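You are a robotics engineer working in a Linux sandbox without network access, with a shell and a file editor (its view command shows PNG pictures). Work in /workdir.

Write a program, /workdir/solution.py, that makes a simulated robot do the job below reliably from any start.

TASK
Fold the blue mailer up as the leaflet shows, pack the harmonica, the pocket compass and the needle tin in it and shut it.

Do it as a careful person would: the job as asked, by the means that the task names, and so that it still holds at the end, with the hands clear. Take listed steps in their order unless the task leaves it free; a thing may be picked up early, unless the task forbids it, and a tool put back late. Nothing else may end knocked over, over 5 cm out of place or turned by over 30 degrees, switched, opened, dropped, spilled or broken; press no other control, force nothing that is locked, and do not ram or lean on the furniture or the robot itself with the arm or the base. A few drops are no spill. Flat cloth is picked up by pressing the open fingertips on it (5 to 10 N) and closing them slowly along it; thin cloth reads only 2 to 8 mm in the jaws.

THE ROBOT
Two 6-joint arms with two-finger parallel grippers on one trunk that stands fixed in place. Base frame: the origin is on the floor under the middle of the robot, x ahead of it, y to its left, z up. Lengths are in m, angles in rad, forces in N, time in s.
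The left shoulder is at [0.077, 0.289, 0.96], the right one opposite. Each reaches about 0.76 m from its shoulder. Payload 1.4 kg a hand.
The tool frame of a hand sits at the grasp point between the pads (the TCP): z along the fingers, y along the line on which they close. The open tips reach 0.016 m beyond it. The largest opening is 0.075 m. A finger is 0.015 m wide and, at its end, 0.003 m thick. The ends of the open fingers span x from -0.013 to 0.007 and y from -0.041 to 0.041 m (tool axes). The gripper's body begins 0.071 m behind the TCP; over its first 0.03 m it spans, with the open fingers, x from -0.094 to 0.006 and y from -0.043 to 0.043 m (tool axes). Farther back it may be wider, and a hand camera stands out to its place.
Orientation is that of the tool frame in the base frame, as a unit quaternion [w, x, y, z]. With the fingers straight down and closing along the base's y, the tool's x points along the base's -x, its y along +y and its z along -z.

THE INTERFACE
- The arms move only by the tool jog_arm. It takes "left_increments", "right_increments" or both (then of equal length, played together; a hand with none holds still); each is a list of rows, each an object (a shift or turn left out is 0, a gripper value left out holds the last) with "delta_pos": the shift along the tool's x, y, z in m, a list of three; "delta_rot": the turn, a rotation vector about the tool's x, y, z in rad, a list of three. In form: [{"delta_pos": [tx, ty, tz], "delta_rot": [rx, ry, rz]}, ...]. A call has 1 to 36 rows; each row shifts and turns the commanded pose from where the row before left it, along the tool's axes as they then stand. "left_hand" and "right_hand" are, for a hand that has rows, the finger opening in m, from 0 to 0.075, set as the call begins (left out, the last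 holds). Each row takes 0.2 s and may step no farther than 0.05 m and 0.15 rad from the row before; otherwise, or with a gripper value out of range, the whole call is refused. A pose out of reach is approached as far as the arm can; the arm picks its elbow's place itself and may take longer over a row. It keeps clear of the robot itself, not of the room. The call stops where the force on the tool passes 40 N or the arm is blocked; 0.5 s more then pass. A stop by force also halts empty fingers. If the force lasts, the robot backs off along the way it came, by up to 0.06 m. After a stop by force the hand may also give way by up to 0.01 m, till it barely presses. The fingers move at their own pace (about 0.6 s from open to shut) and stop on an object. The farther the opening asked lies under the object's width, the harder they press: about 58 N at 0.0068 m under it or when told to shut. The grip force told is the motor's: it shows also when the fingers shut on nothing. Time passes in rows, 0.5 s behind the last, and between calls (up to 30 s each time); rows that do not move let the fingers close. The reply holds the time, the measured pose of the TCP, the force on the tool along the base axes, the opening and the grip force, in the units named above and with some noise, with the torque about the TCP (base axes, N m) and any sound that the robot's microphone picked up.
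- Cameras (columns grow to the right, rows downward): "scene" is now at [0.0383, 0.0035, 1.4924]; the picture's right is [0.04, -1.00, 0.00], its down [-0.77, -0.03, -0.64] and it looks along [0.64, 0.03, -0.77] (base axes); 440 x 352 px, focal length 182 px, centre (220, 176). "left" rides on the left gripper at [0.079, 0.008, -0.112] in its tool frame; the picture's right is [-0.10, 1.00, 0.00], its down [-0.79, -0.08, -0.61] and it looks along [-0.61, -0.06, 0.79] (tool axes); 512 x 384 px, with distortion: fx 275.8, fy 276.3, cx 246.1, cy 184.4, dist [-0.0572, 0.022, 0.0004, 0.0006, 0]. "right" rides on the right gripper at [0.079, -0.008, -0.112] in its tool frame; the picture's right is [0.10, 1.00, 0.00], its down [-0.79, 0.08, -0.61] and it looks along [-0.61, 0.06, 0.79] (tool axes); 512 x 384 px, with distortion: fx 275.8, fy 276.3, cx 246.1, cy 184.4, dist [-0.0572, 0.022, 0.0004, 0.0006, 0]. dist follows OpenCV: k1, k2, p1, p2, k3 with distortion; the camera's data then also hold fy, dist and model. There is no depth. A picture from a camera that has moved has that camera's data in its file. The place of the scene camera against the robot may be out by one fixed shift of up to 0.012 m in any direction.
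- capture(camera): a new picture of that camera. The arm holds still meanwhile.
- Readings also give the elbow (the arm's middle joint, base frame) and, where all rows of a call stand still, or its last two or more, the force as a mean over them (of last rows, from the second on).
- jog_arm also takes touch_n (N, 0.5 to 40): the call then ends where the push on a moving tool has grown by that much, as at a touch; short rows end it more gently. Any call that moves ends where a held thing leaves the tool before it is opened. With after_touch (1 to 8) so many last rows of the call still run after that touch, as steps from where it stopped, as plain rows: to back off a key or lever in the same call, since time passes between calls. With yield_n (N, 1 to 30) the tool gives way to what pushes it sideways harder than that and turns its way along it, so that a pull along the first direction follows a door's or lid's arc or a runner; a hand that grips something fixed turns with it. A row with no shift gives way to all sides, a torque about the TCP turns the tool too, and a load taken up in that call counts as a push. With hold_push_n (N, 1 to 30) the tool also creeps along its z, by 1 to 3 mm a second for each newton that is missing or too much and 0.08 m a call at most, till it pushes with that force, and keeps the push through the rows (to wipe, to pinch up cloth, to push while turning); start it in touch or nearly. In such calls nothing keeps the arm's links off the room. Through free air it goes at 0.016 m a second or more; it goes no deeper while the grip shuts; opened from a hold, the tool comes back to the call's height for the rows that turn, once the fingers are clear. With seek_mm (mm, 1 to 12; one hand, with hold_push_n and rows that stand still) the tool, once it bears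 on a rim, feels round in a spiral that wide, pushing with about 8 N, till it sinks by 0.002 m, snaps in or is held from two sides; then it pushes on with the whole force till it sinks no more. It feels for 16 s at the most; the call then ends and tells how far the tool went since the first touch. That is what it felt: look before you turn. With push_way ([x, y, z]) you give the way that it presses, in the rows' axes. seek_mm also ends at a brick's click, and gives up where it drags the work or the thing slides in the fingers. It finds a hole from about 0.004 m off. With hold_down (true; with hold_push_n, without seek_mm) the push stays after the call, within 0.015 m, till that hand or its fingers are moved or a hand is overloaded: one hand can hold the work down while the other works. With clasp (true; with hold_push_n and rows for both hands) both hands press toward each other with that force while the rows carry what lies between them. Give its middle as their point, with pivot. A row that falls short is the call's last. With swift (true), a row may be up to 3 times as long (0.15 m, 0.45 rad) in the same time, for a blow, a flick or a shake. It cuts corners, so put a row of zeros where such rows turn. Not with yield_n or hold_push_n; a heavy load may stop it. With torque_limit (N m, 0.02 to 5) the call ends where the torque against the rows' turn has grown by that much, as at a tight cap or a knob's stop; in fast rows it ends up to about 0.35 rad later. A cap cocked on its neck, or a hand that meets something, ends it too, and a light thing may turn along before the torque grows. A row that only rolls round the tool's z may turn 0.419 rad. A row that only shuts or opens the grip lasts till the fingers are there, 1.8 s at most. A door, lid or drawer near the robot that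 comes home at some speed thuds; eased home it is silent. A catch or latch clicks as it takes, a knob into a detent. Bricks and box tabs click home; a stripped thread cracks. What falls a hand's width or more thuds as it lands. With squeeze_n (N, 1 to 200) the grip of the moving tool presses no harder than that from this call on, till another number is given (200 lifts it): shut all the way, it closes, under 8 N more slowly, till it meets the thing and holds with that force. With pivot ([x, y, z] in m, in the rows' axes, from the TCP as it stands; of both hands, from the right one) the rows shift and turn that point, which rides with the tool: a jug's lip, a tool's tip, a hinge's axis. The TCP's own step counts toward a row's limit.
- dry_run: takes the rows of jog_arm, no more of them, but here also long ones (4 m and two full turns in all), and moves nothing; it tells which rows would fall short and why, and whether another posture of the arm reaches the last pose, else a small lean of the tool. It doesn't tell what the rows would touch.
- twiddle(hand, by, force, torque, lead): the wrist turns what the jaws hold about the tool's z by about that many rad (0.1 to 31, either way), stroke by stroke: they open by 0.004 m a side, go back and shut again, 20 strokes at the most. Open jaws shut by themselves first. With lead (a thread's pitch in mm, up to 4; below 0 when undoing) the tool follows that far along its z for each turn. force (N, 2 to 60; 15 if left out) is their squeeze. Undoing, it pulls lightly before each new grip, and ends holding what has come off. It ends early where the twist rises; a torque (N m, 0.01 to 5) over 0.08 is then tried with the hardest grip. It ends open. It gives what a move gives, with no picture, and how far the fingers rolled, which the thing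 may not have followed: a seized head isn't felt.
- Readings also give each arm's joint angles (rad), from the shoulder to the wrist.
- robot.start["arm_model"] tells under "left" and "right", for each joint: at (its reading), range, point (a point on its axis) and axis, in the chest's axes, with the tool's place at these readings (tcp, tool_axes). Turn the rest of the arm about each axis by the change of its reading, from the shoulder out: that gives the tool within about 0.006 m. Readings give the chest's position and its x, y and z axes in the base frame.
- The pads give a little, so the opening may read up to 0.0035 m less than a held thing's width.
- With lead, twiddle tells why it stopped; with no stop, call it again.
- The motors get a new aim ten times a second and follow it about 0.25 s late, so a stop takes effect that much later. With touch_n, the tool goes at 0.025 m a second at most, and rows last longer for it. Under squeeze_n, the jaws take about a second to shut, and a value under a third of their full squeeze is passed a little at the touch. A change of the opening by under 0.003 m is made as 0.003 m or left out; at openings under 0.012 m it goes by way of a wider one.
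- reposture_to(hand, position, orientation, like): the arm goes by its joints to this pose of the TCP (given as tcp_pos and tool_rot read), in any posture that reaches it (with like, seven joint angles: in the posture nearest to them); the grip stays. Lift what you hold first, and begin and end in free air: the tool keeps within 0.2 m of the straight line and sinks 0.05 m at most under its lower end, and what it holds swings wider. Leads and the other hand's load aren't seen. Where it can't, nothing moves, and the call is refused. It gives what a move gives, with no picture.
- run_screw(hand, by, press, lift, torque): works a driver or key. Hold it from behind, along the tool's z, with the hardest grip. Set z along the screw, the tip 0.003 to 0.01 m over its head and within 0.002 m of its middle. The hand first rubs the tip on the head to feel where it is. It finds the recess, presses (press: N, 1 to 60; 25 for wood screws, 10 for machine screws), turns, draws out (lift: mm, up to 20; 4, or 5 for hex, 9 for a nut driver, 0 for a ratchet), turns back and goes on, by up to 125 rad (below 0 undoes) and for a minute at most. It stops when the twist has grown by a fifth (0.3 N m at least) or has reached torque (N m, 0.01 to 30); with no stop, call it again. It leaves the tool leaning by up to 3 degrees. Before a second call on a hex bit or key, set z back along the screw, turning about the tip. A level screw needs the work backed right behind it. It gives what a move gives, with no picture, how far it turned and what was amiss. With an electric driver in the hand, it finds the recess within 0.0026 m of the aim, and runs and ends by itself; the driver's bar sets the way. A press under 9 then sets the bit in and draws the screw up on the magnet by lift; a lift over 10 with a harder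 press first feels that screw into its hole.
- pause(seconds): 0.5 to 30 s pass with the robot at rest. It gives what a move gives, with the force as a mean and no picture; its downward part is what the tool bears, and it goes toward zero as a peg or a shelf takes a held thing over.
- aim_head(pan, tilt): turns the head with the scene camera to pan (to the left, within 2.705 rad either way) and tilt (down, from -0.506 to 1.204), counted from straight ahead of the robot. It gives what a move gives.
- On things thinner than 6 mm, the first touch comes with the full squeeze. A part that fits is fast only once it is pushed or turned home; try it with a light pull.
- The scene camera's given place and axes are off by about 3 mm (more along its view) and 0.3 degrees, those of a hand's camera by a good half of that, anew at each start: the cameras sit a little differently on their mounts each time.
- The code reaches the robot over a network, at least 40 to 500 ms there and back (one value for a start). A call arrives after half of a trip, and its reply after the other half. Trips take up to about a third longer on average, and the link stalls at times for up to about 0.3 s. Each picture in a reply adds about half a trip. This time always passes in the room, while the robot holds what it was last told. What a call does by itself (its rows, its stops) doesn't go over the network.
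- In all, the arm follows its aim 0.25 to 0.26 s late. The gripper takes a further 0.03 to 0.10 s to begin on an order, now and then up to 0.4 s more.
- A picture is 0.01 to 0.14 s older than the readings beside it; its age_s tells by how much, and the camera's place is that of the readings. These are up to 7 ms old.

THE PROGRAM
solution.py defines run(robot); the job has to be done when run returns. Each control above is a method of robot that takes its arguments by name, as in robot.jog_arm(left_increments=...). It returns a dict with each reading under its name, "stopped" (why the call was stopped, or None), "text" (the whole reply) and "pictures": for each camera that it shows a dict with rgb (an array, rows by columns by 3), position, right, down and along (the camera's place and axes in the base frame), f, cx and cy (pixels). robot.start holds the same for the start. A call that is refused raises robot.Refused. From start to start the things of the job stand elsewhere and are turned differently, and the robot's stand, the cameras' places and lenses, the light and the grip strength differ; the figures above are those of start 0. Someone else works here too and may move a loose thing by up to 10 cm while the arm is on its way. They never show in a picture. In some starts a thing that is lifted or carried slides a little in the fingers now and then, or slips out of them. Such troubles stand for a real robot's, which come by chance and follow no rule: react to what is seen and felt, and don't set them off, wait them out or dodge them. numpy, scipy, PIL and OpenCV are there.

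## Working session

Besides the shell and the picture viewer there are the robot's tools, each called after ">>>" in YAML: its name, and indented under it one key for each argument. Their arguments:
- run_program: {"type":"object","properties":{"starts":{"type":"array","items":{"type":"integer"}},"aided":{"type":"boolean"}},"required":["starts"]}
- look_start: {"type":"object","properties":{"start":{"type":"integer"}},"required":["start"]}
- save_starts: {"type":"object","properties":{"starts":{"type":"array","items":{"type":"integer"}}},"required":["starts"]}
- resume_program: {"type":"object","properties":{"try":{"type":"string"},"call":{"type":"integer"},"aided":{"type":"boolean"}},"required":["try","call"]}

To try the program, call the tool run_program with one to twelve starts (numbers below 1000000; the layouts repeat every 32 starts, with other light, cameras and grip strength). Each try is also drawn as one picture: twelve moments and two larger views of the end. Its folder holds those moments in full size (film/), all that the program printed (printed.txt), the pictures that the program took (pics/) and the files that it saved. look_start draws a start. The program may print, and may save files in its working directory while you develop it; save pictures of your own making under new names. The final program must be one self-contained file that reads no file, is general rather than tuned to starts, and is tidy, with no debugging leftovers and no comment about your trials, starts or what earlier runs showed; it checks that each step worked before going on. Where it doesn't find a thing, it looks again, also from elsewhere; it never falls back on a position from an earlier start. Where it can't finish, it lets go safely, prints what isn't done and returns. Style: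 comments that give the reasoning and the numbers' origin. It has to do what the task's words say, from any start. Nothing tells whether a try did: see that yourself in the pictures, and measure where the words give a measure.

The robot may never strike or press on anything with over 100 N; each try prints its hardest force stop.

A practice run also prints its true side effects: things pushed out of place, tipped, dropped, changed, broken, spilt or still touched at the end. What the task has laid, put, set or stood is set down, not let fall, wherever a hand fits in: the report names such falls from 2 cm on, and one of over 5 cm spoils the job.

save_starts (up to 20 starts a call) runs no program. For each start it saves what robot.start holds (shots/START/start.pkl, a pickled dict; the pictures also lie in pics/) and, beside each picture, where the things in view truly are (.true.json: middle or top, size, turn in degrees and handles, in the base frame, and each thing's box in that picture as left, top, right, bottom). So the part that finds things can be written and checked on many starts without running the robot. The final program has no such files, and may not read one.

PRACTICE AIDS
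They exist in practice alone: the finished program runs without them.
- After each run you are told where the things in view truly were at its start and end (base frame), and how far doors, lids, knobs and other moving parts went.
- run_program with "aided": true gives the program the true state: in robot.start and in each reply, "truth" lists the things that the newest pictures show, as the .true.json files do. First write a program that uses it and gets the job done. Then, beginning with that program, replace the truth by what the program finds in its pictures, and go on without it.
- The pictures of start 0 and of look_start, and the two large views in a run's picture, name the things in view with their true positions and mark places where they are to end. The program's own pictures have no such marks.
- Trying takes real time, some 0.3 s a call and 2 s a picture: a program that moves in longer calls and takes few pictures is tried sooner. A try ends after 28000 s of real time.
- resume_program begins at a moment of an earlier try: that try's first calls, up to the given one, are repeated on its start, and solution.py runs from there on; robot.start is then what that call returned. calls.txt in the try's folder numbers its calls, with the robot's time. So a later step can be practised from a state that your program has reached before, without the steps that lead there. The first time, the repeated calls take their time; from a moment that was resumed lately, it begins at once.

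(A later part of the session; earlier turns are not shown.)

```bash
cd /workdir; cat dev/d_see.py
```

```text
# =============================================================================================== seeing the mailer

class Camera:
    """A camera, and by what shift and turn (its own axes) it sits otherwise than it is told to."""

    def __init__(self, start, name, arm=None):
        self.name, self.arm = name, arm
        self.error = np.zeros(6)
        # The robot's description: the head's camera is out by up to 12 mm and 0.3 degrees, a hand's by far less.
        self.doubt = np.repeat((1.5 * MM, 0.2 * DEG) if arm else (8 * MM, 0.4 * DEG), 3)
        if arm:
            pos, rot = View.told_pose(start['pictures'][name])
            self.mount = arm.read_rot.T @ (pos - arm.read_pos), arm.read_rot.T @ rot


def blueness_of(rgb):
    """About +0.3 on the card, -0.3 on the wood and 0 on what is grey, in light or shade."""
    red, _, blue = np.moveaxis(rgb.astype(np.float32), 2, 0)
    return (blue - red) / (blue + red + 20)


def hand_hulls(opening):
    """The hand as its own camera sees it: the corners (m, tool axes) of each finger and of the body."""
    finger = np.array([(8, -1, 17), (8, 4, 17), (-6, -1, 17), (-6, 4, 17), (7, 18, -36), (6, 29, -54), (6, 29, -70),
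                       (8, -1, -70), (-94, -1, -52), (-94, 27, -52), (-50, 12, -24)]) + (0, opening / MM / 2, 0)
    body = np.array([(x, y, z) for x in (4, -50) for y in (-48, 48) for z in (-66, -130)])
    return finger * MM, finger * (MM, -MM, MM), body * MM


class View:
    """A picture with its camera's pose, and the pixels that the robot itself covers in it."""

    def __init__(self, camera, picture, arms):
        self.camera = camera
        self.rgb = np.asarray(picture['rgb'])
        self.size = np.array(self.rgb.shape[1::-1])
        self.focal = np.array([picture['f'], picture.get('fy', picture['f'])])
        self.centre = np.array([picture['cx'], picture['cy']])
        self.dist = picture.get('dist', np.zeros(5))
        self.told = self.told_pose(picture)
        if camera.arm:
            rot = self.told[1] @ camera.mount[1].T
            self.q = camera.arm.angles(self.told[0] - rot @ camera.mount[0], rot, camera.arm.q)
        self.slack = np.zeros(6)        # play in the joints, different in each picture
        self.marks = self.miss = None   # where the mailer's outline was found, and how far the model is from that
        self.place()
        self.hidden = np.zeros(self.size[::-1], np.uint8)
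        for arm in arms:
            self.hide(arm)

    @staticmethod
    def told_pose(picture):
        axes = np.array([picture['right'], picture['down'], picture['along']]).T
        return np.array(picture['position']), Rotation.from_matrix(axes).as_matrix()

    def place(self):
        """Work out the camera's true pose with the calibration as it now stands."""
        pos, rot = self.told
        if self.camera.arm:
            pos, rot = self.camera.arm.pose(self.q, self.camera.mount[0])
            rot = rot @ self.camera.mount[1]
        error = self.camera.error + self.slack
        self.pos, self.rot = pos + rot @ error[:3], rot @ rot_of(error[3:])

    def hide(self, arm):
        (pos, rot), own = arm.pose(), arm is self.camera.arm
        for hull in hand_hulls(arm.gap):
            corners = hull @ rot.T + pos
            if own or ((corners - self.pos) @ self.rot[:, 2]).min() > 0.02:
                self.paint(self.hidden, self.project(corners))
        for *centre, radius in [] if own else arm.balls(arm.q):
            depth = (centre - self.pos) @ self.rot[:, 2]
            if depth > radius + 0.01:
                pixel = np.clip(self.project(np.array(centre)), -3e3, 3e3).astype(int).tolist()
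                cv2.circle(self.hidden, pixel, int(self.focal[0] * (radius + 0.004) / depth), 1, -1)

    def blueness(self):
        return blueness_of(self.rgb) * (1 - self.hidden)

    def cardness(self):
        """1 on the card, -1 on the wood; grey, which may be the wall, counts a little against card."""
        return np.clip((self.blueness - 0.03) / 0.1, -1, 1) * (1 - self.hidden)

    def project(self, points):
        """Pixels of points in the base frame; those behind the lens or far outside land far outside."""
        local = (points - self.pos) @ self.rot
        depth = np.maximum(local[..., 2], 0.005)
        x, y = local[..., 0] / depth, local[..., 1] / depth
        k1, k2, p1, p2, _ = self.dist
        r2 = np.minimum(x * x + y * y, 2.0)
        gain = 1 + k1 * r2 + k2 * r2 * r2
        xy = np.clip(x * y, -1, 1)
        bent = np.stack([x * gain + 2 * p1 * xy + p2 * (r2 + 2 * np.minimum(x * x, 2)),
                         y * gain + 2 * p2 * xy + p1 * (r2 + 2 * np.minimum(y * y, 2))], -1)
        return bent * self.focal + self.centre

    def from_above(self, image, middle, half, step, height, outside=0, steep=False):
        """The image laid onto a level plane: rows run along x and columns along y, around a middle."""
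        counts = [round(h / step) for h in np.broadcast_to(half, 2)]
        x, y = np.meshgrid(*(at + np.arange(-n, n + 1) * step for at, n in zip(middle, counts)), indexing='ij')
        pixels = self.project(np.stack([x, y, np.full_like(x, height)], -1)).astype(np.float32)
        if steep:   # seen flatter than 26 degrees, things are drawn out to twice their height and more
            pixels[np.hypot(x - self.pos[0], y - self.pos[1]) > 2 * (self.pos[2] - height)] = -9
        return cv2.remap(image, pixels[..., 0], pixels[..., 1], cv2.INTER_LINEAR, borderValue=outside)

    @staticmethod
    def paint(mask, pixels):
        cv2.fillConvexPoly(mask, cv2.convexHull(np.round(np.clip(pixels, -3e3, 3e3) * 8).astype(np.int32)), 1, shift=3)

    def shadow(self, mailer):
        """The pixels that the mailer would cover."""
        mask = np.zeros(self.size[::-1], np.uint8)
        slabs = [mailer.point(panel.slab, name) for name, panel in PANELS.items()]
        for pixels in np.split(self.project(np.vstack(slabs)), np.cumsum([len(slab) for slab in slabs[:-1]])):
            self.paint(mask, pixels)
        return mask

    def misfit(self, mailer):
        """Of the pixels that the mailer would cover, how many show wood, and how many there are."""
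        covered = (self.shadow(mailer) > 0) & (self.hidden == 0)
        return np.array([(self.blueness[covered] < -0.1).sum(), covered.sum()])


def rim_points():
    """Points every 4 mm along the edges of all panels: panel, place, way along the edge, way outward."""
    rows = []
    for index, panel in enumerate(PANELS.values()):
        for a, b in zip(panel.outline, np.roll(panel.outline, -1, axis=0)):
            length, along = np.linalg.norm(b - a), unit(b - a)
            outward = cross(along, UP)
            outward *= np.sign(outward @ (a - panel.outline.mean(0)))
            if length > 9:
                spans = np.linspace(3, length - 3, int(length / 4))
                rows += [np.r_[index, a + s * along, along, outward] for s in spans]
    rows = np.array(rows)
    return rows[:, 0].astype(int), rows[:, 1:4], rows[:, 4:7], rows[:, 7:]


RIM_PANEL, RIM_PLACE, RIM_ALONG, RIM_OUTWARD = rim_points()
RIM_MOVED = np.array([[carries(crease, name) for crease in CREASES] for name in PANELS])[RIM_PANEL]


def rim_frames(mailer):
    return [np.array(part)[RIM_PANEL] for part in zip(*(mailer.frame(name) for name in PANELS))]


def each_turned(rots, vectors):
    return np.einsum('nij,nj->ni', rots, vectors)


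def mark_edges(view, mailer, reach):
    """Find, within reach (px) of where the model puts it, each bit of the outline that stands out against wood."""
    rots, shifts = rim_frames(mailer)
    place, along, outward = (each_turned(rots, part) for part in (RIM_PLACE * MM, RIM_ALONG, RIM_OUTWARD))
    sight, face = view.pos - place - shifts, rots[:, :, 2]
    # Of the card's two faces, the outline belongs to the far one where the cut edge is seen, else to the near one.
    upper = ((sight * face).sum(1) > 0) != ((sight * outward).sum(1) > 0)
    flat = RIM_PLACE + UP * np.where(upper, CARD - 0.2, 0.2)[:, None]
    points = each_turned(rots, flat * MM) + shifts
    pixels = view.project(points)
    normals = unit(view.project(points + along * MM) - pixels + 1e-9)[:, ::-1] * [1, -1]
    beyond = view.project(points + (outward + face * np.where(upper, 1, -1)[:, None]) * MM) - pixels
    normals *= np.sign((normals * beyond).sum(1))[:, None]

    def sample(image, offsets, order):
        at = pixels[:, None] + offsets[None, :, None] * normals[:, None]
        return map_coordinates(image, [at[..., 1], at[..., 0]], order=order, cval=0)

    free = (sample(view.shadow(mailer), np.array([2.0, 4.5]), 0) == 0).all(1)
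    free &= ((points - view.pos) @ view.rot[:, 2] > 0.03) & (np.abs(pixels - view.size / 2) < view.size / 2 - 4).all(1)
    # An edge has card 3 px inside and wood 3 px outside; it lies at the middle of the drop in blueness.
    offsets = np.arange(-reach - 3, reach + 3.1, 0.5)
    blue = sample(view.blueness, offsets, 1)
    drop = np.where((blue[:, :-12] > 0.1) & (blue[:, 12:] < -0.08), blue[:, 4:-8] - blue[:, 8:-4], 0)
    best = (drop * np.exp(-0.5 * (offsets[6:-6] / reach) ** 2)).argmax(1)
    weight = np.where(np.abs(np.arange(drop.shape[1]) - best[:, None]) <= 3, np.maximum(drop, 0), 0)
    found = pixels + normals * ((weight @ offsets[6:-6]) / (weight.sum(1) + 1e-9))[:, None]
    seen = np.nonzero(free & (drop.max(1) > 0.12))[0]
    view.marks = seen, flat[seen], found[seen], normals[seen]


def doubts_of(shift=0.0, yaw=0.0, creases=None):
    """How far x, y, yaw and each crease may be from what is expected."""
    return np.array([shift, shift, yaw] + [(creases or {}).get(name, 0.0) for name in CREASES]) + 1e-9


# The tool is out by 2 to 6 degrees in all: some 2 in each joint, and a little in the place and tilt of the arm's foot.
ARM_DOUBT = np.r_[[2 * DEG] * 6, 8 * MM, 8 * MM, 4 * MM, [0.6 * DEG] * 3]
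SLACK_DOUBT = np.repeat((0.6 * MM, 0.15 * DEG), 3)   # about the gears' play


def fit(mailer, views, doubts, prior, spread, slack=1.0, calibrating=False, rounds=3):
    """The mailer, moved and folded until its outline lies on the views' marks (robust Gauss-Newton).

    spread is the miss (px) at which a mark counts half, slack a factor on the play allowed to each picture's pose.
    The unknowns: the mailer's state; when calibrating, 6 for each camera and 12 for its arm; 6 for each picture."""
    cameras = list(dict.fromkeys(view.camera for view in views)) if calibrating else []
    for _ in range(rounds):
        away, sigma = [mailer.state() - prior.state()], [doubts]
        for camera in cameras:
            away += [camera.error, camera.arm.error if camera.arm else np.zeros(12)]
            sigma += [camera.doubt, ARM_DOUBT]
        away = np.concatenate(away + [view.slack for view in views])
        sigma = np.concatenate(sigma + [SLACK_DOUBT * slack] * len(views)) + 1e-9
        normal, pull = np.eye(len(away)), -away / sigma
        rots, shifts = rim_frames(mailer)
        axes = np.array([UP] + [mailer.way(PANELS[name].axis, name) for name in CREASES])
        pivots = np.array([mailer.point((0, 0, 0))] + [mailer.point(PANELS[name].hinge, name) for name in CREASES])
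        for index, view in enumerate(views):
            seen, flat, found, normals = view.marks
            points = each_turned(rots[seen], flat * MM) + shifts[seen]
            pixels = view.project(points)
            view.miss = ((found - pixels) * normals).sum(1)
            slope = np.stack([((view.project(points + 1e-5 * way) - pixels) * normals).sum(1) / 1e-5
                              for way in np.eye(3)], 1)

            def turning(about, at):
                return cross(points, slope) @ about.T - slope @ cross(about, at).T

            jac = np.zeros((len(seen), len(away)))
            jac[:, :2] = slope[:, :2]
            jac[:, 2:len(doubts)] = turning(axes, pivots) * DEG
            jac[:, 3:len(doubts)] *= RIM_MOVED[seen]
            by_camera = -np.c_[slope @ view.rot, turning(view.rot.T, np.tile(view.pos, (3, 1)))]
            first = len(doubts) + 18 * len(cameras) + 6 * index
            jac[:, first:first + 6] = by_camera
            if calibrating:
                first = len(doubts) + 18 * cameras.index(view.camera)
                jac[:, first:first + 6] = by_camera
                if view.camera.arm:
                    _, _, joints, joint_axes = view.camera.arm.chain.links(view.q)
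                    by_foot = np.c_[slope, turning(np.eye(3), joints[[0, 0, 0]])]
                    jac[:, first + 6:first + 18] = -np.c_[turning(joint_axes, joints), by_foot]
            # Neighbouring marks share their errors, so each counts as if it were good to 1 px only.
            weight = 1 / (1 + (view.miss / spread) ** 2)
            jac *= sigma
            normal += jac.T @ (jac * weight[:, None])
            pull += jac.T @ (weight * view.miss)
        step = np.linalg.solve(normal, pull) * sigma
        mailer = Mailer.of(mailer.state() + step[:len(doubts)])
        rest = iter(step[len(doubts):].reshape(-1, 6))
        for camera in cameras:
            camera.error, error = camera.error + next(rest), np.r_[next(rest), next(rest)]
            if camera.arm:
                camera.arm.correct(camera.arm.error + error)
        for view in views:
            view.slack = view.slack + next(rest)
            view.place()
    return mailer


def refine(mailer, views, doubts, prior, reaches=(8, 5, 3), slack=1.0):
    """Mark and fit in turn, ever more narrowly. The head sees the mailer half as large as a hand does."""
    for reach in reaches:
        for view in views:
            mark_edges(view, mailer, reach if view.camera.arm else max(2, reach // 2))
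        mailer = fit(mailer, views, doubts, prior, reach / 4, slack)
    return mailer


def scan(prior, views, doubts):
    """The rough match that refine needs to start from: try each doubtful number in turn, in ever finer steps, for the
    mailer that covers the most card and the least wood. A shift by one doubt has to gain 150 px."""
    def score(state):
        mailer = Mailer.of(state)
        gain = sum(cv2.sumElems(view.cardness * view.shadow(mailer))[0] * (1 if view.camera.arm else 4)
                   for view in views)
        return gain - 150 * (((state - prior.state()) / doubts) ** 2).sum()

    state = prior.state()
    widths = doubts / np.r_[3 * MM, 3 * MM, 1.2, [3.0] * len(CREASES)]   # in units of what refine can make up
    best = score(state)
    for step, count in ((0.5, 4), (0.33, 2), (0.33, 5), (0.17, 2), (0.08, 2)):
        for index in np.argsort(-widths):
            if widths[index] * step < 0.3:
                break
            around = state
            for k in (*range(-count, 0), *range(1, count + 1)):
                trial = around + k * step * doubts * (np.arange(len(doubts)) == index)
                gain = score(trial)
                if gain > best:
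                    best, state = gain, trial
    return Mailer.of(state)


def search_flat(view, middle, half, yaws):
    """The flat blank's best match in a view laid onto the table, and the share of it that is seen blue there."""
    step, size = 5 * MM, 56   # the pattern reaches 280 mm from the floor's middle, as far as the tuck flap
    blue = view.from_above(np.clip(view.blueness / 0.2, -1, 1), middle, half + size * step, step, TABLE + 2 * MM)
    best = None
    for yaw in yaws:
        shape = np.zeros((2 * size + 1,) * 2, np.uint8)
        for panel in PANELS.values():
            corners = (panel.outline * MM @ rot_z(yaw).T)[:, 1::-1] / step + size
            cv2.fillPoly(shape, [np.round(corners * 8).astype(np.int32)], 1, shift=3)
        pattern = 2 * shape.astype(np.float32) - cv2.dilate(shape, np.ones((7, 7), np.uint8))
        _, score, _, (column, row) = cv2.minMaxLoc(cv2.matchTemplate(blue, pattern, cv2.TM_CCORR))
        if best is None or score > best[0]:
            share = (blue[row:row + len(shape), column:column + len(shape)][shape > 0] > 0.5).mean()
            centre = np.array(middle) + (np.array([row, column]) - (len(blue) - len(shape)) / 2) * step
            best = score, Mailer(*centre, yaw), share
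    return best[1:]


def align(view, mailer):
    """Mark the flat blank's outline in a view whose camera may be centimetres and degrees from where it is read."""
    seen, _ = search_flat(view, (mailer.x, mailer.y), 0.08, mailer.yaw + np.arange(-12, 13, 2))
    spin = rot_z(mailer.yaw - seen.yaw)
    pos = mailer.point((0, 0, 0)) + spin @ (view.pos - seen.point((0, 0, 0)))
    view.slack = np.r_[view.rot.T @ (pos - view.pos), vec_of(view.rot.T @ spin @ view.rot)]
    view.place()
    refine(mailer, [view], doubts_of(), mailer, (14, 9, 5, 3), slack=30)
    view.slack = np.zeros(6)
    view.place()


def calibrate(prior, views):
    """Fit the blank's place, the joints' zeros and the cameras' mounts to all the marked views at once."""
    mailer = prior
    for spread in (30, 8, 2):
        mailer = fit(mailer, views, doubts_of(0.02, 3), prior, spread, calibrating=True, rounds=2)
    for view in views:
        mark_edges(view, mailer, 3)
    return fit(mailer, views, doubts_of(0.02, 3), prior, 0.6, calibrating=True)


def tie_fingertips(views):
    """Shift the arm's tool to where its own camera sees the two open fingertips.

    The fingers are the only thing that is grey in all the views, so the views' median shows them alone. It is enlarged
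    four times, and the apex of the grey patch is sought around each place where a tip should be."""
    view, camera, arm = views[0], views[0].camera, views[0].camera.arm
    colour = np.median([np.abs(blueness_of(each.rgb)) for each in views], axis=0)
    colour = cv2.resize(colour, None, fx=4, fy=4, interpolation=cv2.INTER_CUBIC)
    view.slack = np.zeros(6)
    view.place()
    pos, rot = arm.pose(view.q)
    corners = pos + np.array([(6, -39, 14), (6, 39, 14)]) * MM @ rot.T
    found = []
    for column, row in np.round(4 * view.project(corners)).astype(int):
        patch = colour[row - 48:row + 64, column - 48:column + 48]
        _, parts = cv2.connectedComponents((patch < np.percentile(patch, (3, 70)).mean()).astype(np.uint8))
        rows, columns = np.nonzero(parts == np.bincount(parts[-1], parts[-1] > 0).argmax())
        apex = np.array([columns[rows < rows.min() + 8].mean() + column - 48, rows.min() + row - 48])
        found.append((apex - 1.5) / 4)
    slope = np.stack([(view.project(corners + MM * way) - view.project(corners)).ravel() for way in rot.T], 1)
    shift = np.linalg.lstsq(slope, (np.array(found) - view.project(corners)).ravel(), rcond=None)[0]
    if np.linalg.norm(shift) < 8:   # mm; more than the mount can be out means that something else was found
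        arm.chain.tcp = arm.chain.tcp + arm.chain.rot @ shift * MM
        camera.error[:3] -= camera.mount[1].T @ shift * MM
```

```bash
cd /workdir; cat dev/x_util.py dev/log.py dev/e1.py dev/e5.py; cat mock.py lib.py nt.sh ov.py
```

```text
import sys as _sys, builtins as _bi
np.set_printoptions(precision=1,suppress=True,linewidth=200)
SHOW=();KEEP=True;WATCHING=None;LAST={}
def C(a): return np.cos(a*DEG)
def S(a): return np.sin(a*DEG)
def caller(skip=2,n=2):
    f=_sys._getframe(skip);who=[]
    while f and len(who)<n and f.f_code.co_name not in('main','run'):
        if f.f_code.co_name not in('approach','fold_of','<lambda>','measure','bend','steer','follow','rest','steps','dry','step','row','hook','logged'): who.append(f.f_code.co_name)
        f=f.f_back
    return '<'.join(who)
def short(k): return ''.join(w[0] for w in k.split())
def tfolds(): return {t['name'][12:]:t['now'] for t in ROBOT.truth.values() if 'now' in t and t['name'].startswith('blue mailer ')}
def ang(*names):
    T={short(k):v for k,v in tfolds().items()}
    return ' '.join('%s=%.0f'%(n,T[n]) for n in (names or T) if n in T and (names or abs(T[n])>2))
def tmailer(M):
    m=ROBOT.truth['blue mailer']
    y=(m['yaw']+90-M.yaw+90)%180-90+M.yaw
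    return Mailer(m['centre'][0],m['centre'][1],y,{**M.folds,**tfolds()})
def overlay(view,M,name=None,k=2):
    im=cv2.resize(view.rgb[:,:,::-1].copy(),None,fx=k,fy=k,interpolation=cv2.INTER_CUBIC)
    for n,p in PANELS.items():
        e=np.roll(p.outline,-1,axis=0)
        rim=np.concatenate([np.linspace(a,b,6,endpoint=False) for a,b in zip(p.outline,e)])
        px=view.project(M.point(rim+UP*CARD/2,n))
        cv2.polylines(im,[np.round((np.clip(px,-3e3,3e3)+.5)*k*8-4).astype(np.int32)],True,(0,255,255),1,cv2.LINE_AA,3)
    if view.marks is not None:
        for p in view.marks[2]: cv2.circle(im,tuple(np.round((p+.5)*k*8-4).astype(int).tolist()),10,(0,0,255),-1,cv2.LINE_AA,3)
    if view.camera.arm: im=im[::-1,::-1].copy()
    if name: cv2.imwrite(name,im)
    return im
def note(*a):
    if type(globals().get('ROBOT')).__name__!='Logged': return
    with open('notes.txt','a') as o: _bi.print(ROBOT.n,*a,file=o)
def after(owner,name):
    """call f(result, *args, **kw) after owner.name"""
    def deco(f):
        old=owner[name] if isinstance(owner,dict) else getattr(owner,name)
        def hook(*a,**k):
            r=old(*a,**k);f(r,*a,**k);return r
        if isinstance(owner,dict): owner[name]=hook
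        else: setattr(owner,name,hook)
    return deco
@after(globals(),'scan')
def _(r,prior,views,doubts): LAST['scan']=prior,views,doubts
@after(Worker,'measure')
def _(r,J,*a,**k):
    if 'scan' not in LAST: return
    prior,views,doubts=LAST.pop('scan');M=J.box;w,c=sum(v.misfit(M) for v in views);misfit=w/max(c,1);who=caller();T=None
    if not ROBOT.truth:
        note('M',who,'%.0f %.0f %.1f'%(M.x*1e3,M.y*1e3,M.yaw),' '.join('%s=%.0f'%(short(k),v) for k,v in M.folds.items() if abs(v)>3),'misfit %.2f'%misfit)
    else:
        T=tmailer(M);off=getattr(J,'off',np.zeros(2));T=T.moved(T.x+off[0],T.y+off[1],T.yaw)
        e=M.state()-T.state();p=prior.state()-T.state()
        note('M',who,'err %.0f %.0f %.1f (prior %.0f %.0f %.1f)'%(e[0]*1e3,e[1]*1e3,e[2],p[0]*1e3,p[1]*1e3,p[2]),
         ' '.join('%s=%.0f%s'%(short(k),T.folds[k],'(%+.0f)'%d if abs(d)>2.5 else '') for k,d in zip(CREASES,e[3:]) if abs(T.folds[k])>3 or abs(d)>2.5),'misfit %.2f'%misfit)
    if KEEP: keep('m%04d'%ROBOT.n,dict(views=views,prior=prior,doubts=doubts,est=M,truth=T,who=who))
@after(Body,'send')
def _(r,body,*a,**k):
    t=ROBOT.last.get('text','')
    if r or 'heard' in t: note('   >>',caller(),(r or '')[:90],*re.findall(r'heard: .*',t))
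@after(Body,'follow')
def _(r,body,*ways,**k):
    if not WATCHING or not ROBOT.truth or not any(w in caller(2,4) for w in WATCHING): return
    J=JJ;arm=ways[0].arm;J.look(arm);Q=J.box.frame()[0].T
    note('  w',caller(2,1),ang(*SHOW),'box',(J.box.local(tmailer(J.box).point((0,0,0))+np.r_[J.off,0])[:2]).round(),'%.1f'%(ROBOT.truth['blue mailer']['centre'][2]*1e3-741),'| at %s push %s lag %s gap %.1f'%(J.box.local(arm.pose(tip=arm.tip)[0]).round().astype(int),Q@arm.push[:3],(Q@arm.lag()[:3]*1e3).round().astype(int),arm.gap*1e3))
@after(Thing,'search')
def _(r,thing,views,*a,**k): LAST['search']=r;LAST['view']=views[0];LAST.setdefault('all',[]).append((thing.name,r[0]))
def tthing(J,thing):
    t=ROBOT.truth[thing.name];pos=np.array(t['centre'][:2])+getattr(J,'off',0)
    if thing.round: return pos-0.003*rot_z(t['yaw']+90)[:2,0],wrap(t['yaw']+90)
    return pos,(t['yaw']+90)%180-90
@after(Packer,'spot')
def _(r,J,arm,thing):
    score,pos,yaw=LAST['search'];T=tthing(J,thing) if thing.name in ROBOT.truth else None
    note('S',thing.name,'%.2f'%score,*(((pos-T[0])*1e3,round(wrap(thing.yaw-T[1])) if thing.round else round((yaw-T[1]+90)%180-90)) if T else (pos*1e3,yaw)))
    if KEEP: keep('s%04d'%ROBOT.n,dict(view=LAST['view'],box=J.box,name=thing.name,truth=T))
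@after(Packer,'find_things')
def _(r,J,things,views,tints):
    note('   found',*['%s %.2f %s'%(n,s,None if t.pos is None else t.pos*1e3) for (n,s),t in zip(LAST['all'][-len(things):],things)])
    if ROBOT.truth:
        if not hasattr(J,'off'): J.off=np.array([J.box.x,J.box.y])-ROBOT.truth['blue mailer']['centre'][:2];note('off',J.off*1e3)
        note('F',*[(short(t.name),None if t.pos is None else ((t.pos-tthing(J,t)[0])*1e3).round()) for t in things if t.name in ROBOT.truth])
    if KEEP: keep('f%04d'%ROBOT.n,dict(views=views,box=J.box,truth={t.name:tthing(J,t) for t in things if t.name in ROBOT.truth}))
@after(Packer,'offset')
def _(r,J,arm,thing):
    t='';pos,rot=arm.pose(tip=np.array(GRASP)*MM);way=unit(cross(rot[:,1],UP))
    if thing.name in ROBOT.truth: t='true %.1f z %.1f'%((tthing(J,thing)[0]-pos[:2])@way[:2]*1e3,(ROBOT.truth[thing.name]['centre'][2]-pos[2])*1e3)
    note('H',thing.name,'%.2f %.1f'%(LAST['search'][0],r*1e3),t)
@after(Packer,'in_box')
def _(r,J,arm,thing):
    score,seen,yaw=LAST['search'];t=''
    if thing.name in ROBOT.truth: t='true %s'%tmailer(J.box).local(np.array(ROBOT.truth[thing.name]['centre']))
    note('B',thing.name,'%.2f'%score,J.box.local(np.r_[seen,TABLE])[:2],yaw,t)
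    if KEEP: keep('b%04d'%ROBOT.n,dict(view=LAST['view'],box=J.box,name=thing.name))
@after(Packer,'take')
def _(r,J,arm,thing,*a): note('   take',thing.name,arm.hand,r,'gap %.1f'%(arm.gap*1e3))
@after(Packer,'lay')
def _(r,J,pos,yaw): note('   laid',pos*1e3)
@after(Packer,'rake')
def _(r,J,thing): note('   raked',thing.name)
@after(Holder,'close_on')
def _(r,J,arm,name): note('   pinch',name,arm.hand,'%.1f'%(arm.gap*1e3))
@after(Folder,'seat')
def _(r,J,arm,*a): note('   seat',a,r)
@after(Placer,'choose_places')
def _(r,J): note('   edge %.3f'%J.table.edge,np.round(np.array([J.crosswise,J.lengthwise])[:,:2]*1e3).tolist())
NAMES='take_stock lay_out start_front fold_back fold_front right_ears left_ears right_side left_side harmonica compass tin left_wing right_wing tuck shut'.split()
def TROUBLED(e):
    t='%d trouble: %r @ %s'%(ROBOT.n,e,'<'.join('%s:%d'%(f.name,f.lineno) for f in _tb.extract_tb(e.__traceback__)[:0:-1] if f.name!='hook'));note(t)
    _bi.print(t[:150])
_withdraw=Job.withdraw
def withdraw(J):
    try: _withdraw(J)
    except Exception as e: TROUBLED(e);raise
Job.withdraw=withdraw
def steps(J,last=None):
    for i,(text,creases,step,*args) in list(enumerate(J.steps()))[getattr(J,'done',0):]:
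        def logged(*a):
            try: step(*a)
            except Exception as e: TROUBLED(e);raise
        name=NAMES[i];note('=====',name)
        failure=J.insist(creases,logged,*args)
        if failure is not None: raise Trouble('gave up %s: %r'%(name,failure))
        J.done=i+1
        checkpoint(J,name)
        if name==last: break

import pickle as _pickle, base64 as _b64, zlib as _zlib, traceback as _tb
class Logged:
    """dev only: counts calls"""
    def __init__(s, robot, n=0):
        s.r = robot; s.start = robot.start; s.Refused = robot.Refused; s.n = n; s.last = robot.start; s.truth = {}
    def __getattr__(s, n):
        if n.startswith('__'): raise AttributeError(n)
        f = getattr(s.r, n)
        def g(**k):
            s.n += 1
            r = f(**k); s.last = r
            for t in r.get('truth', []): s.truth[t['name']] = t
            if 'left_ft_force' in r:
                import sys
                f_ = sys._getframe(1); who = []
                while f_ and len(who) < 12:
                    if f_.f_code.co_name not in ('send', 'follow', 'run', '<genexpr>', 'hook'): who.append('%s:%d' % (f_.f_code.co_name, f_.f_lineno))
                    if f_.f_code.co_name in ('main', 'work'): break
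                    f_ = f_.f_back
                with open('log.txt', 'a') as o:
                    o.write('%d %.1f %s%s L%s %.1f R%s %.1f %s\n' % (s.n, r['t'], 'l' * ('left_increments' in k), 'r' * ('right_increments' in k), np.round(r['left_ft_force']).astype(int), r['left_finger_gap'] * 1e3,
                            np.round(r['right_ft_force']).astype(int), r['right_finger_gap'] * 1e3, '<'.join(who[:3])))
            return r
        return g
def _dump(o):
    if isinstance(o, (Arm, Body, Camera, Mailer, Chain, Job)) or type(o).__name__ in ('Thing',):
        return o
class _P(_pickle.Pickler):
    def persistent_id(s, o):
        if isinstance(o, Logged): return 'robot'
        if isinstance(o, type) and globals().get(o.__name__) is o and o.__module__ == __name__: return 'cls:' + o.__name__
class _U(_pickle.Unpickler):
    def persistent_load(s, k):
        return s.robot if k == 'robot' else globals()[k[4:]]
def checkpoint(job, name):
    import io
    f = io.BytesIO(); _P(f).dump(job)
    n = job.body.robot.n
    open('state_%s.txt' % name, 'w').write('%d %s' % (n, _b64.b64encode(_zlib.compress(f.getvalue())).decode()))
    note('== checkpoint', name, 't', job.body.robot.last.get('t'))
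def keep(name,obj):
    import io
    f=io.BytesIO();_P(f).dump(obj);open(name+'.pk','wb').write(f.getvalue())
def load(path):
    import io
    u=_U(io.BytesIO(open(path,'rb').read()));u.robot=None;return u.load()
def _gs(s):
    d={k:v for k,v in s.__dict__.items() if k not in('blueness','cardness','tints')};d['rgb']=cv2.imencode('.png',s.rgb)[1];d['hidden']=cv2.imencode('.png',s.hidden)[1];return d
def _ss(s,d):
    s.__dict__.update(d);s.rgb=cv2.imdecode(d['rgb'],1)
    if 'hidden' in d: s.hidden=cv2.imdecode(d['hidden'],0)
View.__getstate__=_gs;View.__setstate__=_ss
def run(robot):
    import io
    if RESUME:
        raw, tries = robot, []
        for entry in RESUME:
            n, blob = entry.split()
            robot = Logged(raw, int(n))
            u = _U(io.BytesIO(_zlib.decompress(_b64.b64decode(blob)))); u.robot = robot
            job = u.load()
            tries.append((sum(np.linalg.norm(a.read_pos - raw.start[a.hand + '_tcp_pos']) for a in job.arms) if 'left_tcp_pos' in raw.start else 0, job, robot))
        _, job, robot = min(tries, key=lambda t: t[0])
    else:
        robot = Logged(robot); job = Job(robot)
    global ROBOT; ROBOT = robot
    global print
    import builtins;_print=builtins.print
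    def print(*a,file=None,**k):
        if file is None: note(*a)
        else: _print(*a,file=file,**k)
    try: main(job)
    except Trouble as e:
        t='TROUBLE %s @ %s'%(e,'<'.join('%s:%d'%(f.name,f.lineno) for f in _tb.extract_tb(e.__traceback__)[:1:-1]));note(t);_print(t)
    else: _print('all steps done')
SHOW=('fw','bw','l','tf','llw','rlw')
def main(J):
    global JJ;JJ=J
    steps(J)
SHOW=('fw','bw','l','tf','llw','rlw')
_rest=Body.rest
def rest(s,*a,**k):
    _rest(s,*a,**k)
    if caller(2,1)=='seat' and ROBOT.truth:
        h=a[0].hand[0];JJ.look(a[0]);A=a[0];Q=JJ.box.frame()[0].T
        note('  r',k,' '.join('%s=%.1f'%(short(n),v) for n,v in tfolds().items() if short(n) in('fw','bw',*(h+x for x in('ow','wt','iw')))),'grip',A.grip,'gap %.1f'%(A.gap*1e3),JJ.box.local(A.pose(tip=np.array((4,0,15))*MM)[0]),'lean %.1f'%(np.arcsin((Q@A.pose()[1][:,1])[2])/DEG*A.side),'F',Q@A.force)
Body.rest=rest
def main(J):
    global JJ,WATCHING;JJ=J
    WATCHING=['close_lid','bend_tuck'] if ROBOT.start.get('truth') else None
    if J.done<9:
        J.fold_side(J.right);checkpoint(J,'right_side')
        global SKIP,SEATS
        keep_,SEATS,SKIP=SEATS,SEATS[:1],True
        try: J.fold_side(J.left)
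        except Trouble as e: TROUBLED(e)
        SEATS,SKIP=keep_,False
        J.withdraw();J.measure(None,*J.arms,loose=['left outer wall','left wall top','left inner wall'],doubt=45,shift=0.05)
        J.fold_side(J.left)
    else:
        for name,(_,_,f,*a) in list(zip(NAMES,J.steps()))[J.done:]:
            note('=====',name);f(*a);J.done+=1;checkpoint(J,name)
# kinematic dry run of the whole job from a saved state: python3 mock.py runs/X/state_name.txt ...
exec(open('/workdir/lib.py').read())
import io,time,sys,traceback,builtins
def loadstate(path,robot=None):
    n,blob=open(path).read().split();u=_U(io.BytesIO(_zlib.decompress(_b64.b64decode(blob))));u.robot=robot;return upgrade(u.load())
def upgrade(J):
    J.again=False;J.__dict__.setdefault('grip',None)
    for t in J.things: t.opening=t.width+0.024
    for a in J.arms: a.__dict__.setdefault('load',NO_LOAD)
    return J
class Mock:
    quiet=True;truth={};n=0;last={};rows=0;tree=None
    def pause(s,**k): pass
STAT={}
def worst(kind,v):
    k=(kind,caller(4,2));STAT[k]=min(STAT.get(k,9e9),v)
_row=Arm.row
def row(a):
    r=_row(a);J=ROBOT.job
    worst('limit '+a.hand[0],np.minimum(a.q_aim-a.chain.low,a.chain.high-a.q_aim).min()/DEG)
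    b=a.balls(a.q_told);worst('plate '+a.hand[0],Worker.gaps(NONE,b).min()*1e3)
    o=J.body.other(a);worst('hands told',room_between(b,o.balls(o.q_told))*1e3)
    b=a.balls();worst('hands',room_between(b,o.balls())*1e3)
    if ROBOT.tree is None: ROBOT.tree=cKDTree(J.table.cloud)
    worst('room '+a.hand[0],(ROBOT.tree.query(b[:,:3])[0]-b[:,3]).min()*1e3)
    worst('lag '+a.hand[0],-np.linalg.norm(a.pose(a.q_told)[0]-a.pose(a.q_aim)[0])*1e3)
    return r
Arm.row=row;NONE=cKDTree(np.zeros((1,3)))
LIM={'limit':2.7,'plate':4,'hands':20,'room':12,'lag':-155}
def report():
    for (kind,who),v in STAT.items():
        if v<LIM[kind.split()[0]]: print('     !',kind,'%.0f'%v,who)
    STAT.clear()
def send(body,rows,openings=None,**k):
    ROBOT.n+=1;ROBOT.rows+=len(next(iter(rows.values())))
    for a,o in (openings or {}).items(): a.opening=float(o);a.gap=max(float(o),0.002)
    for a in rows: a.q=a.q_aim.copy()
    if k.get("squeeze_n",200)<15: body.heard='click'
Body.send=send
Body.settle=lambda s,*a,**k:None
Job.measure=lambda s,*a,**k:None
Job.spot=lambda s,*a:True
Job.offset=lambda s,*a:0.0
Job.in_box=lambda s,*a:True
Job.holds=lambda s,*a:True
_close=Holder.close_on
def close_on(s,arm,name):
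    try: _close(s,arm,name)
    except Trouble:
        pos, rot = arm.pose(arm.q_aim, np.array(TIP) * MM)
        s.held = name, s.box.local(pos, name), s.box.frame(name)[0].T @ rot
Job.close_on=close_on
def print(*a,**k):
    if not str(a[0]).startswith(('   pinch','   seat','   slid','   pick','   park','   !!')): builtins.print(*a,**k)
def dry(J,first=None,last=None):
    global ROBOT;ROBOT=J.robot=J.body.robot=Mock();ROBOT.job=J
    for name,(_,_,f,*a) in list(zip(NAMES,J.steps()))[J.done:]:
        t=time.time();n=ROBOT.n
        try: f(*a)
        except Trouble as e:
            report();print('TROUBLE',name,e,'<'.join('%s:%d'%(f.name,f.lineno) for f in traceback.extract_tb(e.__traceback__)[:0:-1]));return False
        report()
        if VERB: print('==',name,ROBOT.n-n,'calls %.1fs'%(time.time()-t))
        if name==last: break
    return True
VERB=False
if __name__=='__main__':
    for p in sys.argv[1:]:
        print('####',p);J=loadstate(p);J.choose_places() if J.done==1 else 0;dry(J)
import glob
_src=''.join(open(f).read() for f in sorted(glob.glob('/workdir/dev/[a-w]_*.py')))+open('/workdir/dev/x_util.py').read()+open('/workdir/dev/log.py').read()
exec(compile(_src,'lib','exec'))
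#!/bin/bash
# usage: nt.sh run from to [width]
sed -n "/===== $2/,/===== ${3:-zzz}/p" runs/$1/notes.txt | sed -E 's/ (lfe|lbe|rfe|rbe|low|lwt|liw|row|rwt|riw)=(8[5-9]|9[0-4])(\([-+][0-9]\))?//g' | cut -c1-${4:-170}
import sys
exec(open('mock.py').read().split("if __name__")[0])
rows=[]
for f in sys.argv[1:]:
    d=load(f);ims=[]
    for v in d['views']:
        v.marks=None
        im=overlay(v,d['truth'] or d['est'],k=1);ims.append(cv2.resize(im,(512,384)))
    while len(ims)<3: ims.append(ims[0]*0)
    rows.append(np.hstack(ims[:3]))
cv2.imwrite('v/a.png',np.vstack(rows))
```

```bash
cd /workdir; ls runs | tail -20; ls runs/086_start65 | head -60; grep -n -i -B3 -A3 "reach\|short" runs/086_start65/log.txt | head -80; ls runs/086_start65/pics | wc -l
```

```text
084_start73
084_start74
084_start78
084_start81
084_start85
084_start90
085_start122
085_start95
086_start64
086_start65
086_start66
086_start67
086_start69
086_start70
086_start72
086_start75
086_start76
086_start77
086_start79
086_start80
calls.txt
f0089.pk
film
film.png
log.txt
m0155.pk
m0161.pk
m0168.pk
m0174.pk
m0180.pk
m0191.pk
m0209.pk
m0217.pk
m0228.pk
m0246.pk
m0254.pk
m0266.pk
m0284.pk
m0290.pk
m0306.pk
m0314.pk
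m0324.pk
m0361.pk
m0392.pk
m0399.pk
m0409.pk
m0441.pk
m0448.pk
m0469.pk
m0506.pk
m0512.pk
m0547.pk
m0553.pk
m0590.pk
m0600.pk
m0620.pk
m0643.pk
m0649.pk
m0668.pk
m0705.pk
m0711.pk
m0746.pk
m0758.pk
m0764.pk
m0785.pk
m0821.pk
m0827.pk
m0862.pk
m0874.pk
m0880.pk
m0901.pk
m0938.pk
m0944.pk
m0978.pk
notes.txt
pics
printed.txt
s0095.pk
s0117.pk
s0122.pk
362
```

```bash
cd /workdir; sed -n 612,640p runs/086_start65/calls.txt | cut -c1-260; echo; ./nt.sh 086_start65 left_ears right_side 220 | head -50; cat runs/086_start65/printed.txt | cut -c1-250
```

```text
612 801.9 s jog_arm
613 802.9 s jog_arm
614 804.2 s jog_arm
615 807.7 s jog_arm
616 808.6 s jog_arm
617 809.6 s jog_arm
618 809.8 s capture
619 810.1 s capture
620 810.3 s capture
621 812.6 s jog_arm
622 813.4 s reposture_to
623 814.7 s jog_arm
624 815.9 s jog_arm
625 817.2 s jog_arm
626 818.1 s jog_arm
627 818.9 s reposture_to
628 820.0 s jog_arm
629 821.2 s jog_arm
630 822.7 s jog_arm
631 823.6 s jog_arm
632 824.5 s reposture_to
633 825.8 s jog_arm
634 826.6 s jog_arm
635 827.5 s reposture_to
636 828.6 s jog_arm
637 829.8 s jog_arm
638 831.5 s jog_arm
639 837.3 s jog_arm
640 840.4 s jog_arm

593 ===== left_ears
600 M pinch<pinch_front err -1 -2 -0.7 (prior 0 -2 0.4) fw=88(+3) bw=79 l=-9 tf=19(+6) lfe=-13 lbe=-20 misfit 0.01
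610    pinch front wall right 2.1
620 M push_flap<fold_ears err -2 1 0.1 (prior 8 4 1.0) fw=92 bw=78 l=-9 tf=19 lfe=-13(-3) lbe=-20 rfe=84 misfit 0.01
622 622 trouble: Trouble('an arm could not follow its path') @ send:380<follow:404<push_flap:1988<fold_ears:2205
632 632 trouble: Trouble('an arm could not follow its path') @ send:380<follow:404<travel:1198<aside:1205<withdraw:2318
643 M insist err -1 -2 -0.6 (prior -2 1 -0.9) fw=88 bw=78 l=-9 tf=19(+7) lfe=-13 lbe=-20 rfe=84 misfit 0.01
649 M pinch<pinch_front err -2 -2 -0.7 (prior -1 -2 -0.6) fw=88(+3) bw=78 l=-9 tf=19(+6) lfe=-13 lbe=-20 rfe=84 misfit 0.01
658    pinch front wall right 2.4
668 M push_flap<fold_ears err -2 -0 -1.0 (prior -2 -1 -1.0) fw=90 bw=78 l=-9 tf=19(+6) lfe=-13 lbe=-20 rfe=84 misfit 0.01
705 M check<fold_ears err -1 0 -1.0 (prior -2 2 -1.0) fw=90 bw=78 l=-9 tf=19(+7) lbe=-20 llw=0(+3) rfe=84 misfit 0.01
711 M push_flap<fold_ears err -1 1 -0.8 (prior -1 0 -1.0) fw=90 bw=78 l=-9 tf=19(+4) lbe=-20 rfe=84 misfit 0.01
746 M check<fold_ears err -1 0 -0.0 (prior -1 2 0.2) fw=90 bw=74 l=-10 tf=19(+5) lbe=-26 llw=-1(+3) rfe=84 misfit 0.01
746 746 trouble: Trouble('the left back ear stands at -24 degrees only') @ check:2152<fold_ears:2206
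758 M insist err -2 -2 0.1 (prior -2 -1 -0.0) fw=88 bw=74 l=-10 tf=19(+8) lbe=-26 rfe=84 misfit 0.01
764 M pinch<pinch_front err -3 -1 0.1 (prior -2 -2 0.1) fw=88(+3) bw=74 l=-10 tf=19(+8) lbe=-26 rfe=84 misfit 0.01
773    pinch front wall right 2.4
785 M push_flap<fold_ears err -2 0 -0.3 (prior -2 1 0.0) fw=90 bw=75 l=-10 tf=19(+6) lbe=-26 rfe=84 misfit 0.01
821 M check<fold_ears err -2 0 -0.6 (prior -2 -1 -0.3) fw=90 bw=75 l=-10 tf=19(+6) lbe=-24 rfe=84 misfit 0.01
827 M push_flap<fold_ears err -2 1 -0.5 (prior -2 0 -0.6) fw=90 bw=75 l=-10 tf=19(+5) lbe=-24 llw=-1(+3) rfe=84 misfit 0.01
862 M check<fold_ears err -2 1 -0.7 (prior -2 1 -0.5) fw=91 bw=73 l=-10 tf=19(+5) lbe=-29(+5) llw=-1(+3) rfe=84 misfit 0.01
862 862 trouble: Trouble('the left back ear stands at -24 degrees only') @ check:2152<fold_ears:2206
874 M insist err -1 -2 -0.0 (prior -1 -0 0.3) fw=88 bw=74 l=-10 tf=19(+8) lbe=-29 rfe=84 misfit 0.01
880 M pinch<pinch_front err -2 -2 -0.1 (prior -1 -2 -0.0) fw=88(+3) bw=74 l=-10 tf=19(+8) lbe=-29 rfe=84 misfit 0.01
889    pinch front wall right 2.4
901 M push_flap<fold_ears err -2 -1 -0.5 (prior -2 -2 -0.0) fw=90 bw=75 l=-10 tf=19(+6) lbe=-29(+3) rfe=84 misfit 0.01
938 M check<fold_ears err -0 0 -0.1 (prior -1 1 -0.5) fw=90 bw=75 l=-10 tf=19(+6) lbe=-26 rfe=84 misfit 0.01
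944 M push_flap<fold_ears err -1 -0 0.0 (prior -0 0 -0.1) fw=90 bw=75 l=-10 tf=19(+3) lbe=-26 rfe=84 misfit 0.01
978 M check<fold_ears err -2 -0 -0.4 (prior -2 1 0.0) fw=91 bw=73 l=-10 tf=19(+4) lbe=-32(+7) rfe=84 misfit 0.01
978 978 trouble: Trouble('the left back ear stands at -24 degrees only') @ check:2152<fold_ears:2206
987 TROUBLE gave up left_ears: Trouble('the left back ear stands at -24 degrees only') @ steps:2475
622 trouble: Trouble('an arm could not follow its path') @ send:380<follow:404<push_flap:1988<fold_ears:2205
632 trouble: Trouble('an arm could not follow its path') @ send:380<follow:404<travel:1198<aside:1205<withdraw:2318
746 trouble: Trouble('the left back ear stands at -24 degrees only') @ check:2152<fold_ears:2206
862 trouble: Trouble('the left back ear stands at -24 degrees only') @ check:2152<fold_ears:2206
978 trouble: Trouble('the left back ear stands at -24 degrees only') @ check:2152<fold_ears:2206
TROUBLE gave up left_ears: Trouble('the left back ear stands at -24 degrees only') @ steps:2475
```

```bash
cd /workdir; sed -n 608,630p runs/086_start75/calls.txt | cut -c1-260; echo; ./nt.sh 086_start75 left_ears right_side 220 | head -40; grep -rh -o "out of reach[^\"]\{0,200\}" runs/*/printed.txt runs/*/notes.txt runs/*/log.txt 2>/dev/null | sort | uniq -c | sort -rn | head -20
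```

```text
608 997.6 s jog_arm
609 999.0 s jog_arm
610 1000.3 s jog_arm
611 1002.0 s jog_arm
612 1003.9 s jog_arm
613 1005.2 s jog_arm
614 1006.4 s jog_arm
615 1008.1 s jog_arm
616 1012.7 s jog_arm
617 1013.9 s reposture_to
618 1015.0 s jog_arm
619 1016.2 s reposture_to
620 1017.3 s reposture_to
621 1019.0 s jog_arm
622 1020.3 s jog_arm
623 1021.9 s jog_arm
624 1023.0 s jog_arm
625 1024.1 s reposture_to
626 1025.4 s jog_arm
627 1027.0 s jog_arm
628 1029.0 s jog_arm
629 1030.2 s jog_arm
630 1031.3 s reposture_to

595 ===== left_ears
602 M pinch<pinch_front err 1 -2 0.7 (prior 3 -1 1.1) fw=88(+3) bw=71 l=-6 tf=18(+3) lfe=-14(+8) lbe=-12 llw=0(+3) misfit 0.02
612    pinch front wall right 2.5
617 617 trouble: Trouble('an arm could not follow its path') @ send:380<follow:404<travel:1198<approach:1694<push_flap:1987<fold_ears:2205
620 620 trouble: Trouble('an arm could not follow its path') @ send:380<follow:404<rest:422<withdraw:2309
630 630 trouble: Trouble('an arm could not follow its path') @ send:380<follow:404<travel:1198<aside:1205<withdraw:2318
633 M insist err -0 0 0.3 (prior 1 1 1.0) fw=88 bw=71 l=-6 tf=18 lfe=-14 lbe=-12 llw=0(+3) misfit 0.02
639 M pinch<pinch_front err -0 1 0.3 (prior -0 0 0.3) fw=88 bw=71 l=-6 tf=18 lfe=-14 lbe=-12(-12) misfit 0.02
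648    pinch front wall right 2.5
655 655 trouble: Trouble('an arm could not follow its path') @ send:380<follow:404<travel:1198<approach:1694<push_flap:1987<fold_ears:2205
665 665 trouble: Trouble('an arm could not follow its path') @ send:380<follow:404<travel:1198<aside:1205<withdraw:2318
676 M insist err 1 -2 0.5 (prior 0 3 1.0) fw=88 bw=72 l=-6 tf=18 lfe=-14(+3) lbe=-12 llw=0(+3)(-12) misfit 0.02
682 M pinch<pinch_front err 0 -2 0.4 (prior 1 -2 0.5) fw=88(+3) bw=72 l=-6 tf=18 lfe=-14(+9) lbe=-12(-13) misfit 0.02
691    pinch front wall right 2.5
699 699 trouble: Trouble('an arm could not follow its path') @ send:380<follow:404<travel:1198<approach:1694<push_flap:1987<fold_ears:2205
709 709 trouble: Trouble('an arm could not follow its path') @ send:380<follow:404<travel:1198<aside:1205<withdraw:2318
720 M insist err 1 -1 -0.1 (prior -1 -3 -0.0) fw=88 bw=73 l=-6 tf=18(+4) lfe=-14(+3) lbe=-12(-13) misfit 0.02
725 M pinch<pinch_front err 0 -1 -0.2 (prior 1 -1 -0.1) fw=88(+3) bw=73 l=-6 tf=18(+5) lfe=-14(+9) lbe=-12(-15) misfit 0.02
735    pinch front wall right 2.7
740 740 trouble: Trouble('an arm could not follow its path') @ send:380<follow:404<travel:1198<approach:1694<push_flap:1987<fold_ears:2205
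750 750 trouble: Trouble('an arm could not follow its path') @ send:380<follow:404<travel:1198<aside:1205<withdraw:2318
753 753 trouble: Trouble('an arm could not follow its path') @ send:380<follow:404<rest:422<withdraw:2309
753 TROUBLE gave up left_ears: Trouble('an arm could not follow its path') @ steps:2475
      3 out of reach, approached as far as the arm can: row 1 (row 1: the arm can't take that pose from this posture; short by 0.0 m and 0.052 rad)
      2 out of reach, approached as far as the arm can: row 5 (row 5: the arm would meet the robot's body; short by 0.004 m and 0.0 rad)
      2 out of reach, approached as far as the arm can: row 4 (row 4: the arm would meet the robot's body; short by 0.004 m and 0.0 rad)
      2 out of reach, approached as far as the arm can: row 3 (row 3: the arm would meet the robot's body; short by 0.006 m and 0.0 rad)
      2 out of reach @ rake:1347<park:1322<pack:1364<pack_all:1875<steps:2007
      1 out of reach, approached as far as the arm can: row 9 (row 9: the arm would meet the robot's body; short by 0.015 m and 0.07 rad)
      1 out of reach, approached as far as the arm can: row 9 (row 9: the arm would meet the robot's body; short by 0.005 m and 0.017 rad)
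      1 out of reach, approached as far as the arm can: row 6 (row 6: the arm would meet the robot's body; short by 0.012 m and 0.035 rad)
      1 out of reach, approached as far as the arm can: row 6 (row 6: the arm can't take that pose from this posture; short by 0.01 m and 0.017 rad)
      1 out of reach, approached as far as the arm can: row 4 (row 4: the arm would meet the robot's body; short by 0.011 m and 0.0 rad)
      1 out of reach, approached as far as the arm can: row 4 (row 4: the arm would meet the robot's body; short by 0.009 m and 0.0 rad)
      1 out of reach, approached as far as the arm can: row 3 (row 3: the arm would meet the robot's body; short by 0.015 m and 0.0 rad)
      1 out of reach, approached as far as the arm can: row 3 (row 3: the arm would meet the robot's body; short by 0.013 m and 0.0 rad)
      1 out of reach, approached as far as the arm can: row 3 (row 3: the arm would meet the robot's body; short by 0.007 m and 0.0 rad)
      1 out of reach, approached as far as the arm can: row 3 (row 3: the arm would meet the other arm; short by 0.003 m and 0.0 rad)
      1 out of reach, approached as far as the arm can: row 3 (row 3: joint 4 at its end (1 is at the shoulder); short by 0.046 m and 0.0 rad)']
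      1 out of reach, approached as far as the arm can: row 3 (row 3: joint 4 at its end (1 is at the shoulder); short by 0.024 m and 0.0 rad)']
      1 out of reach, approached as far as the arm can: row 23 (row 23: the arm would meet the robot's body; short by 0.027 m and 0.087 rad)
      1 out of reach, approached as far as the arm can: row 2 (row 2: the arm would meet the robot's body; short by 0.006 m and 0.0 rad)
      1 out of reach, approached as far as the arm can: row 2 (row 2: the arm would meet the other arm; short by 0.005 m and 0.017 rad)
```

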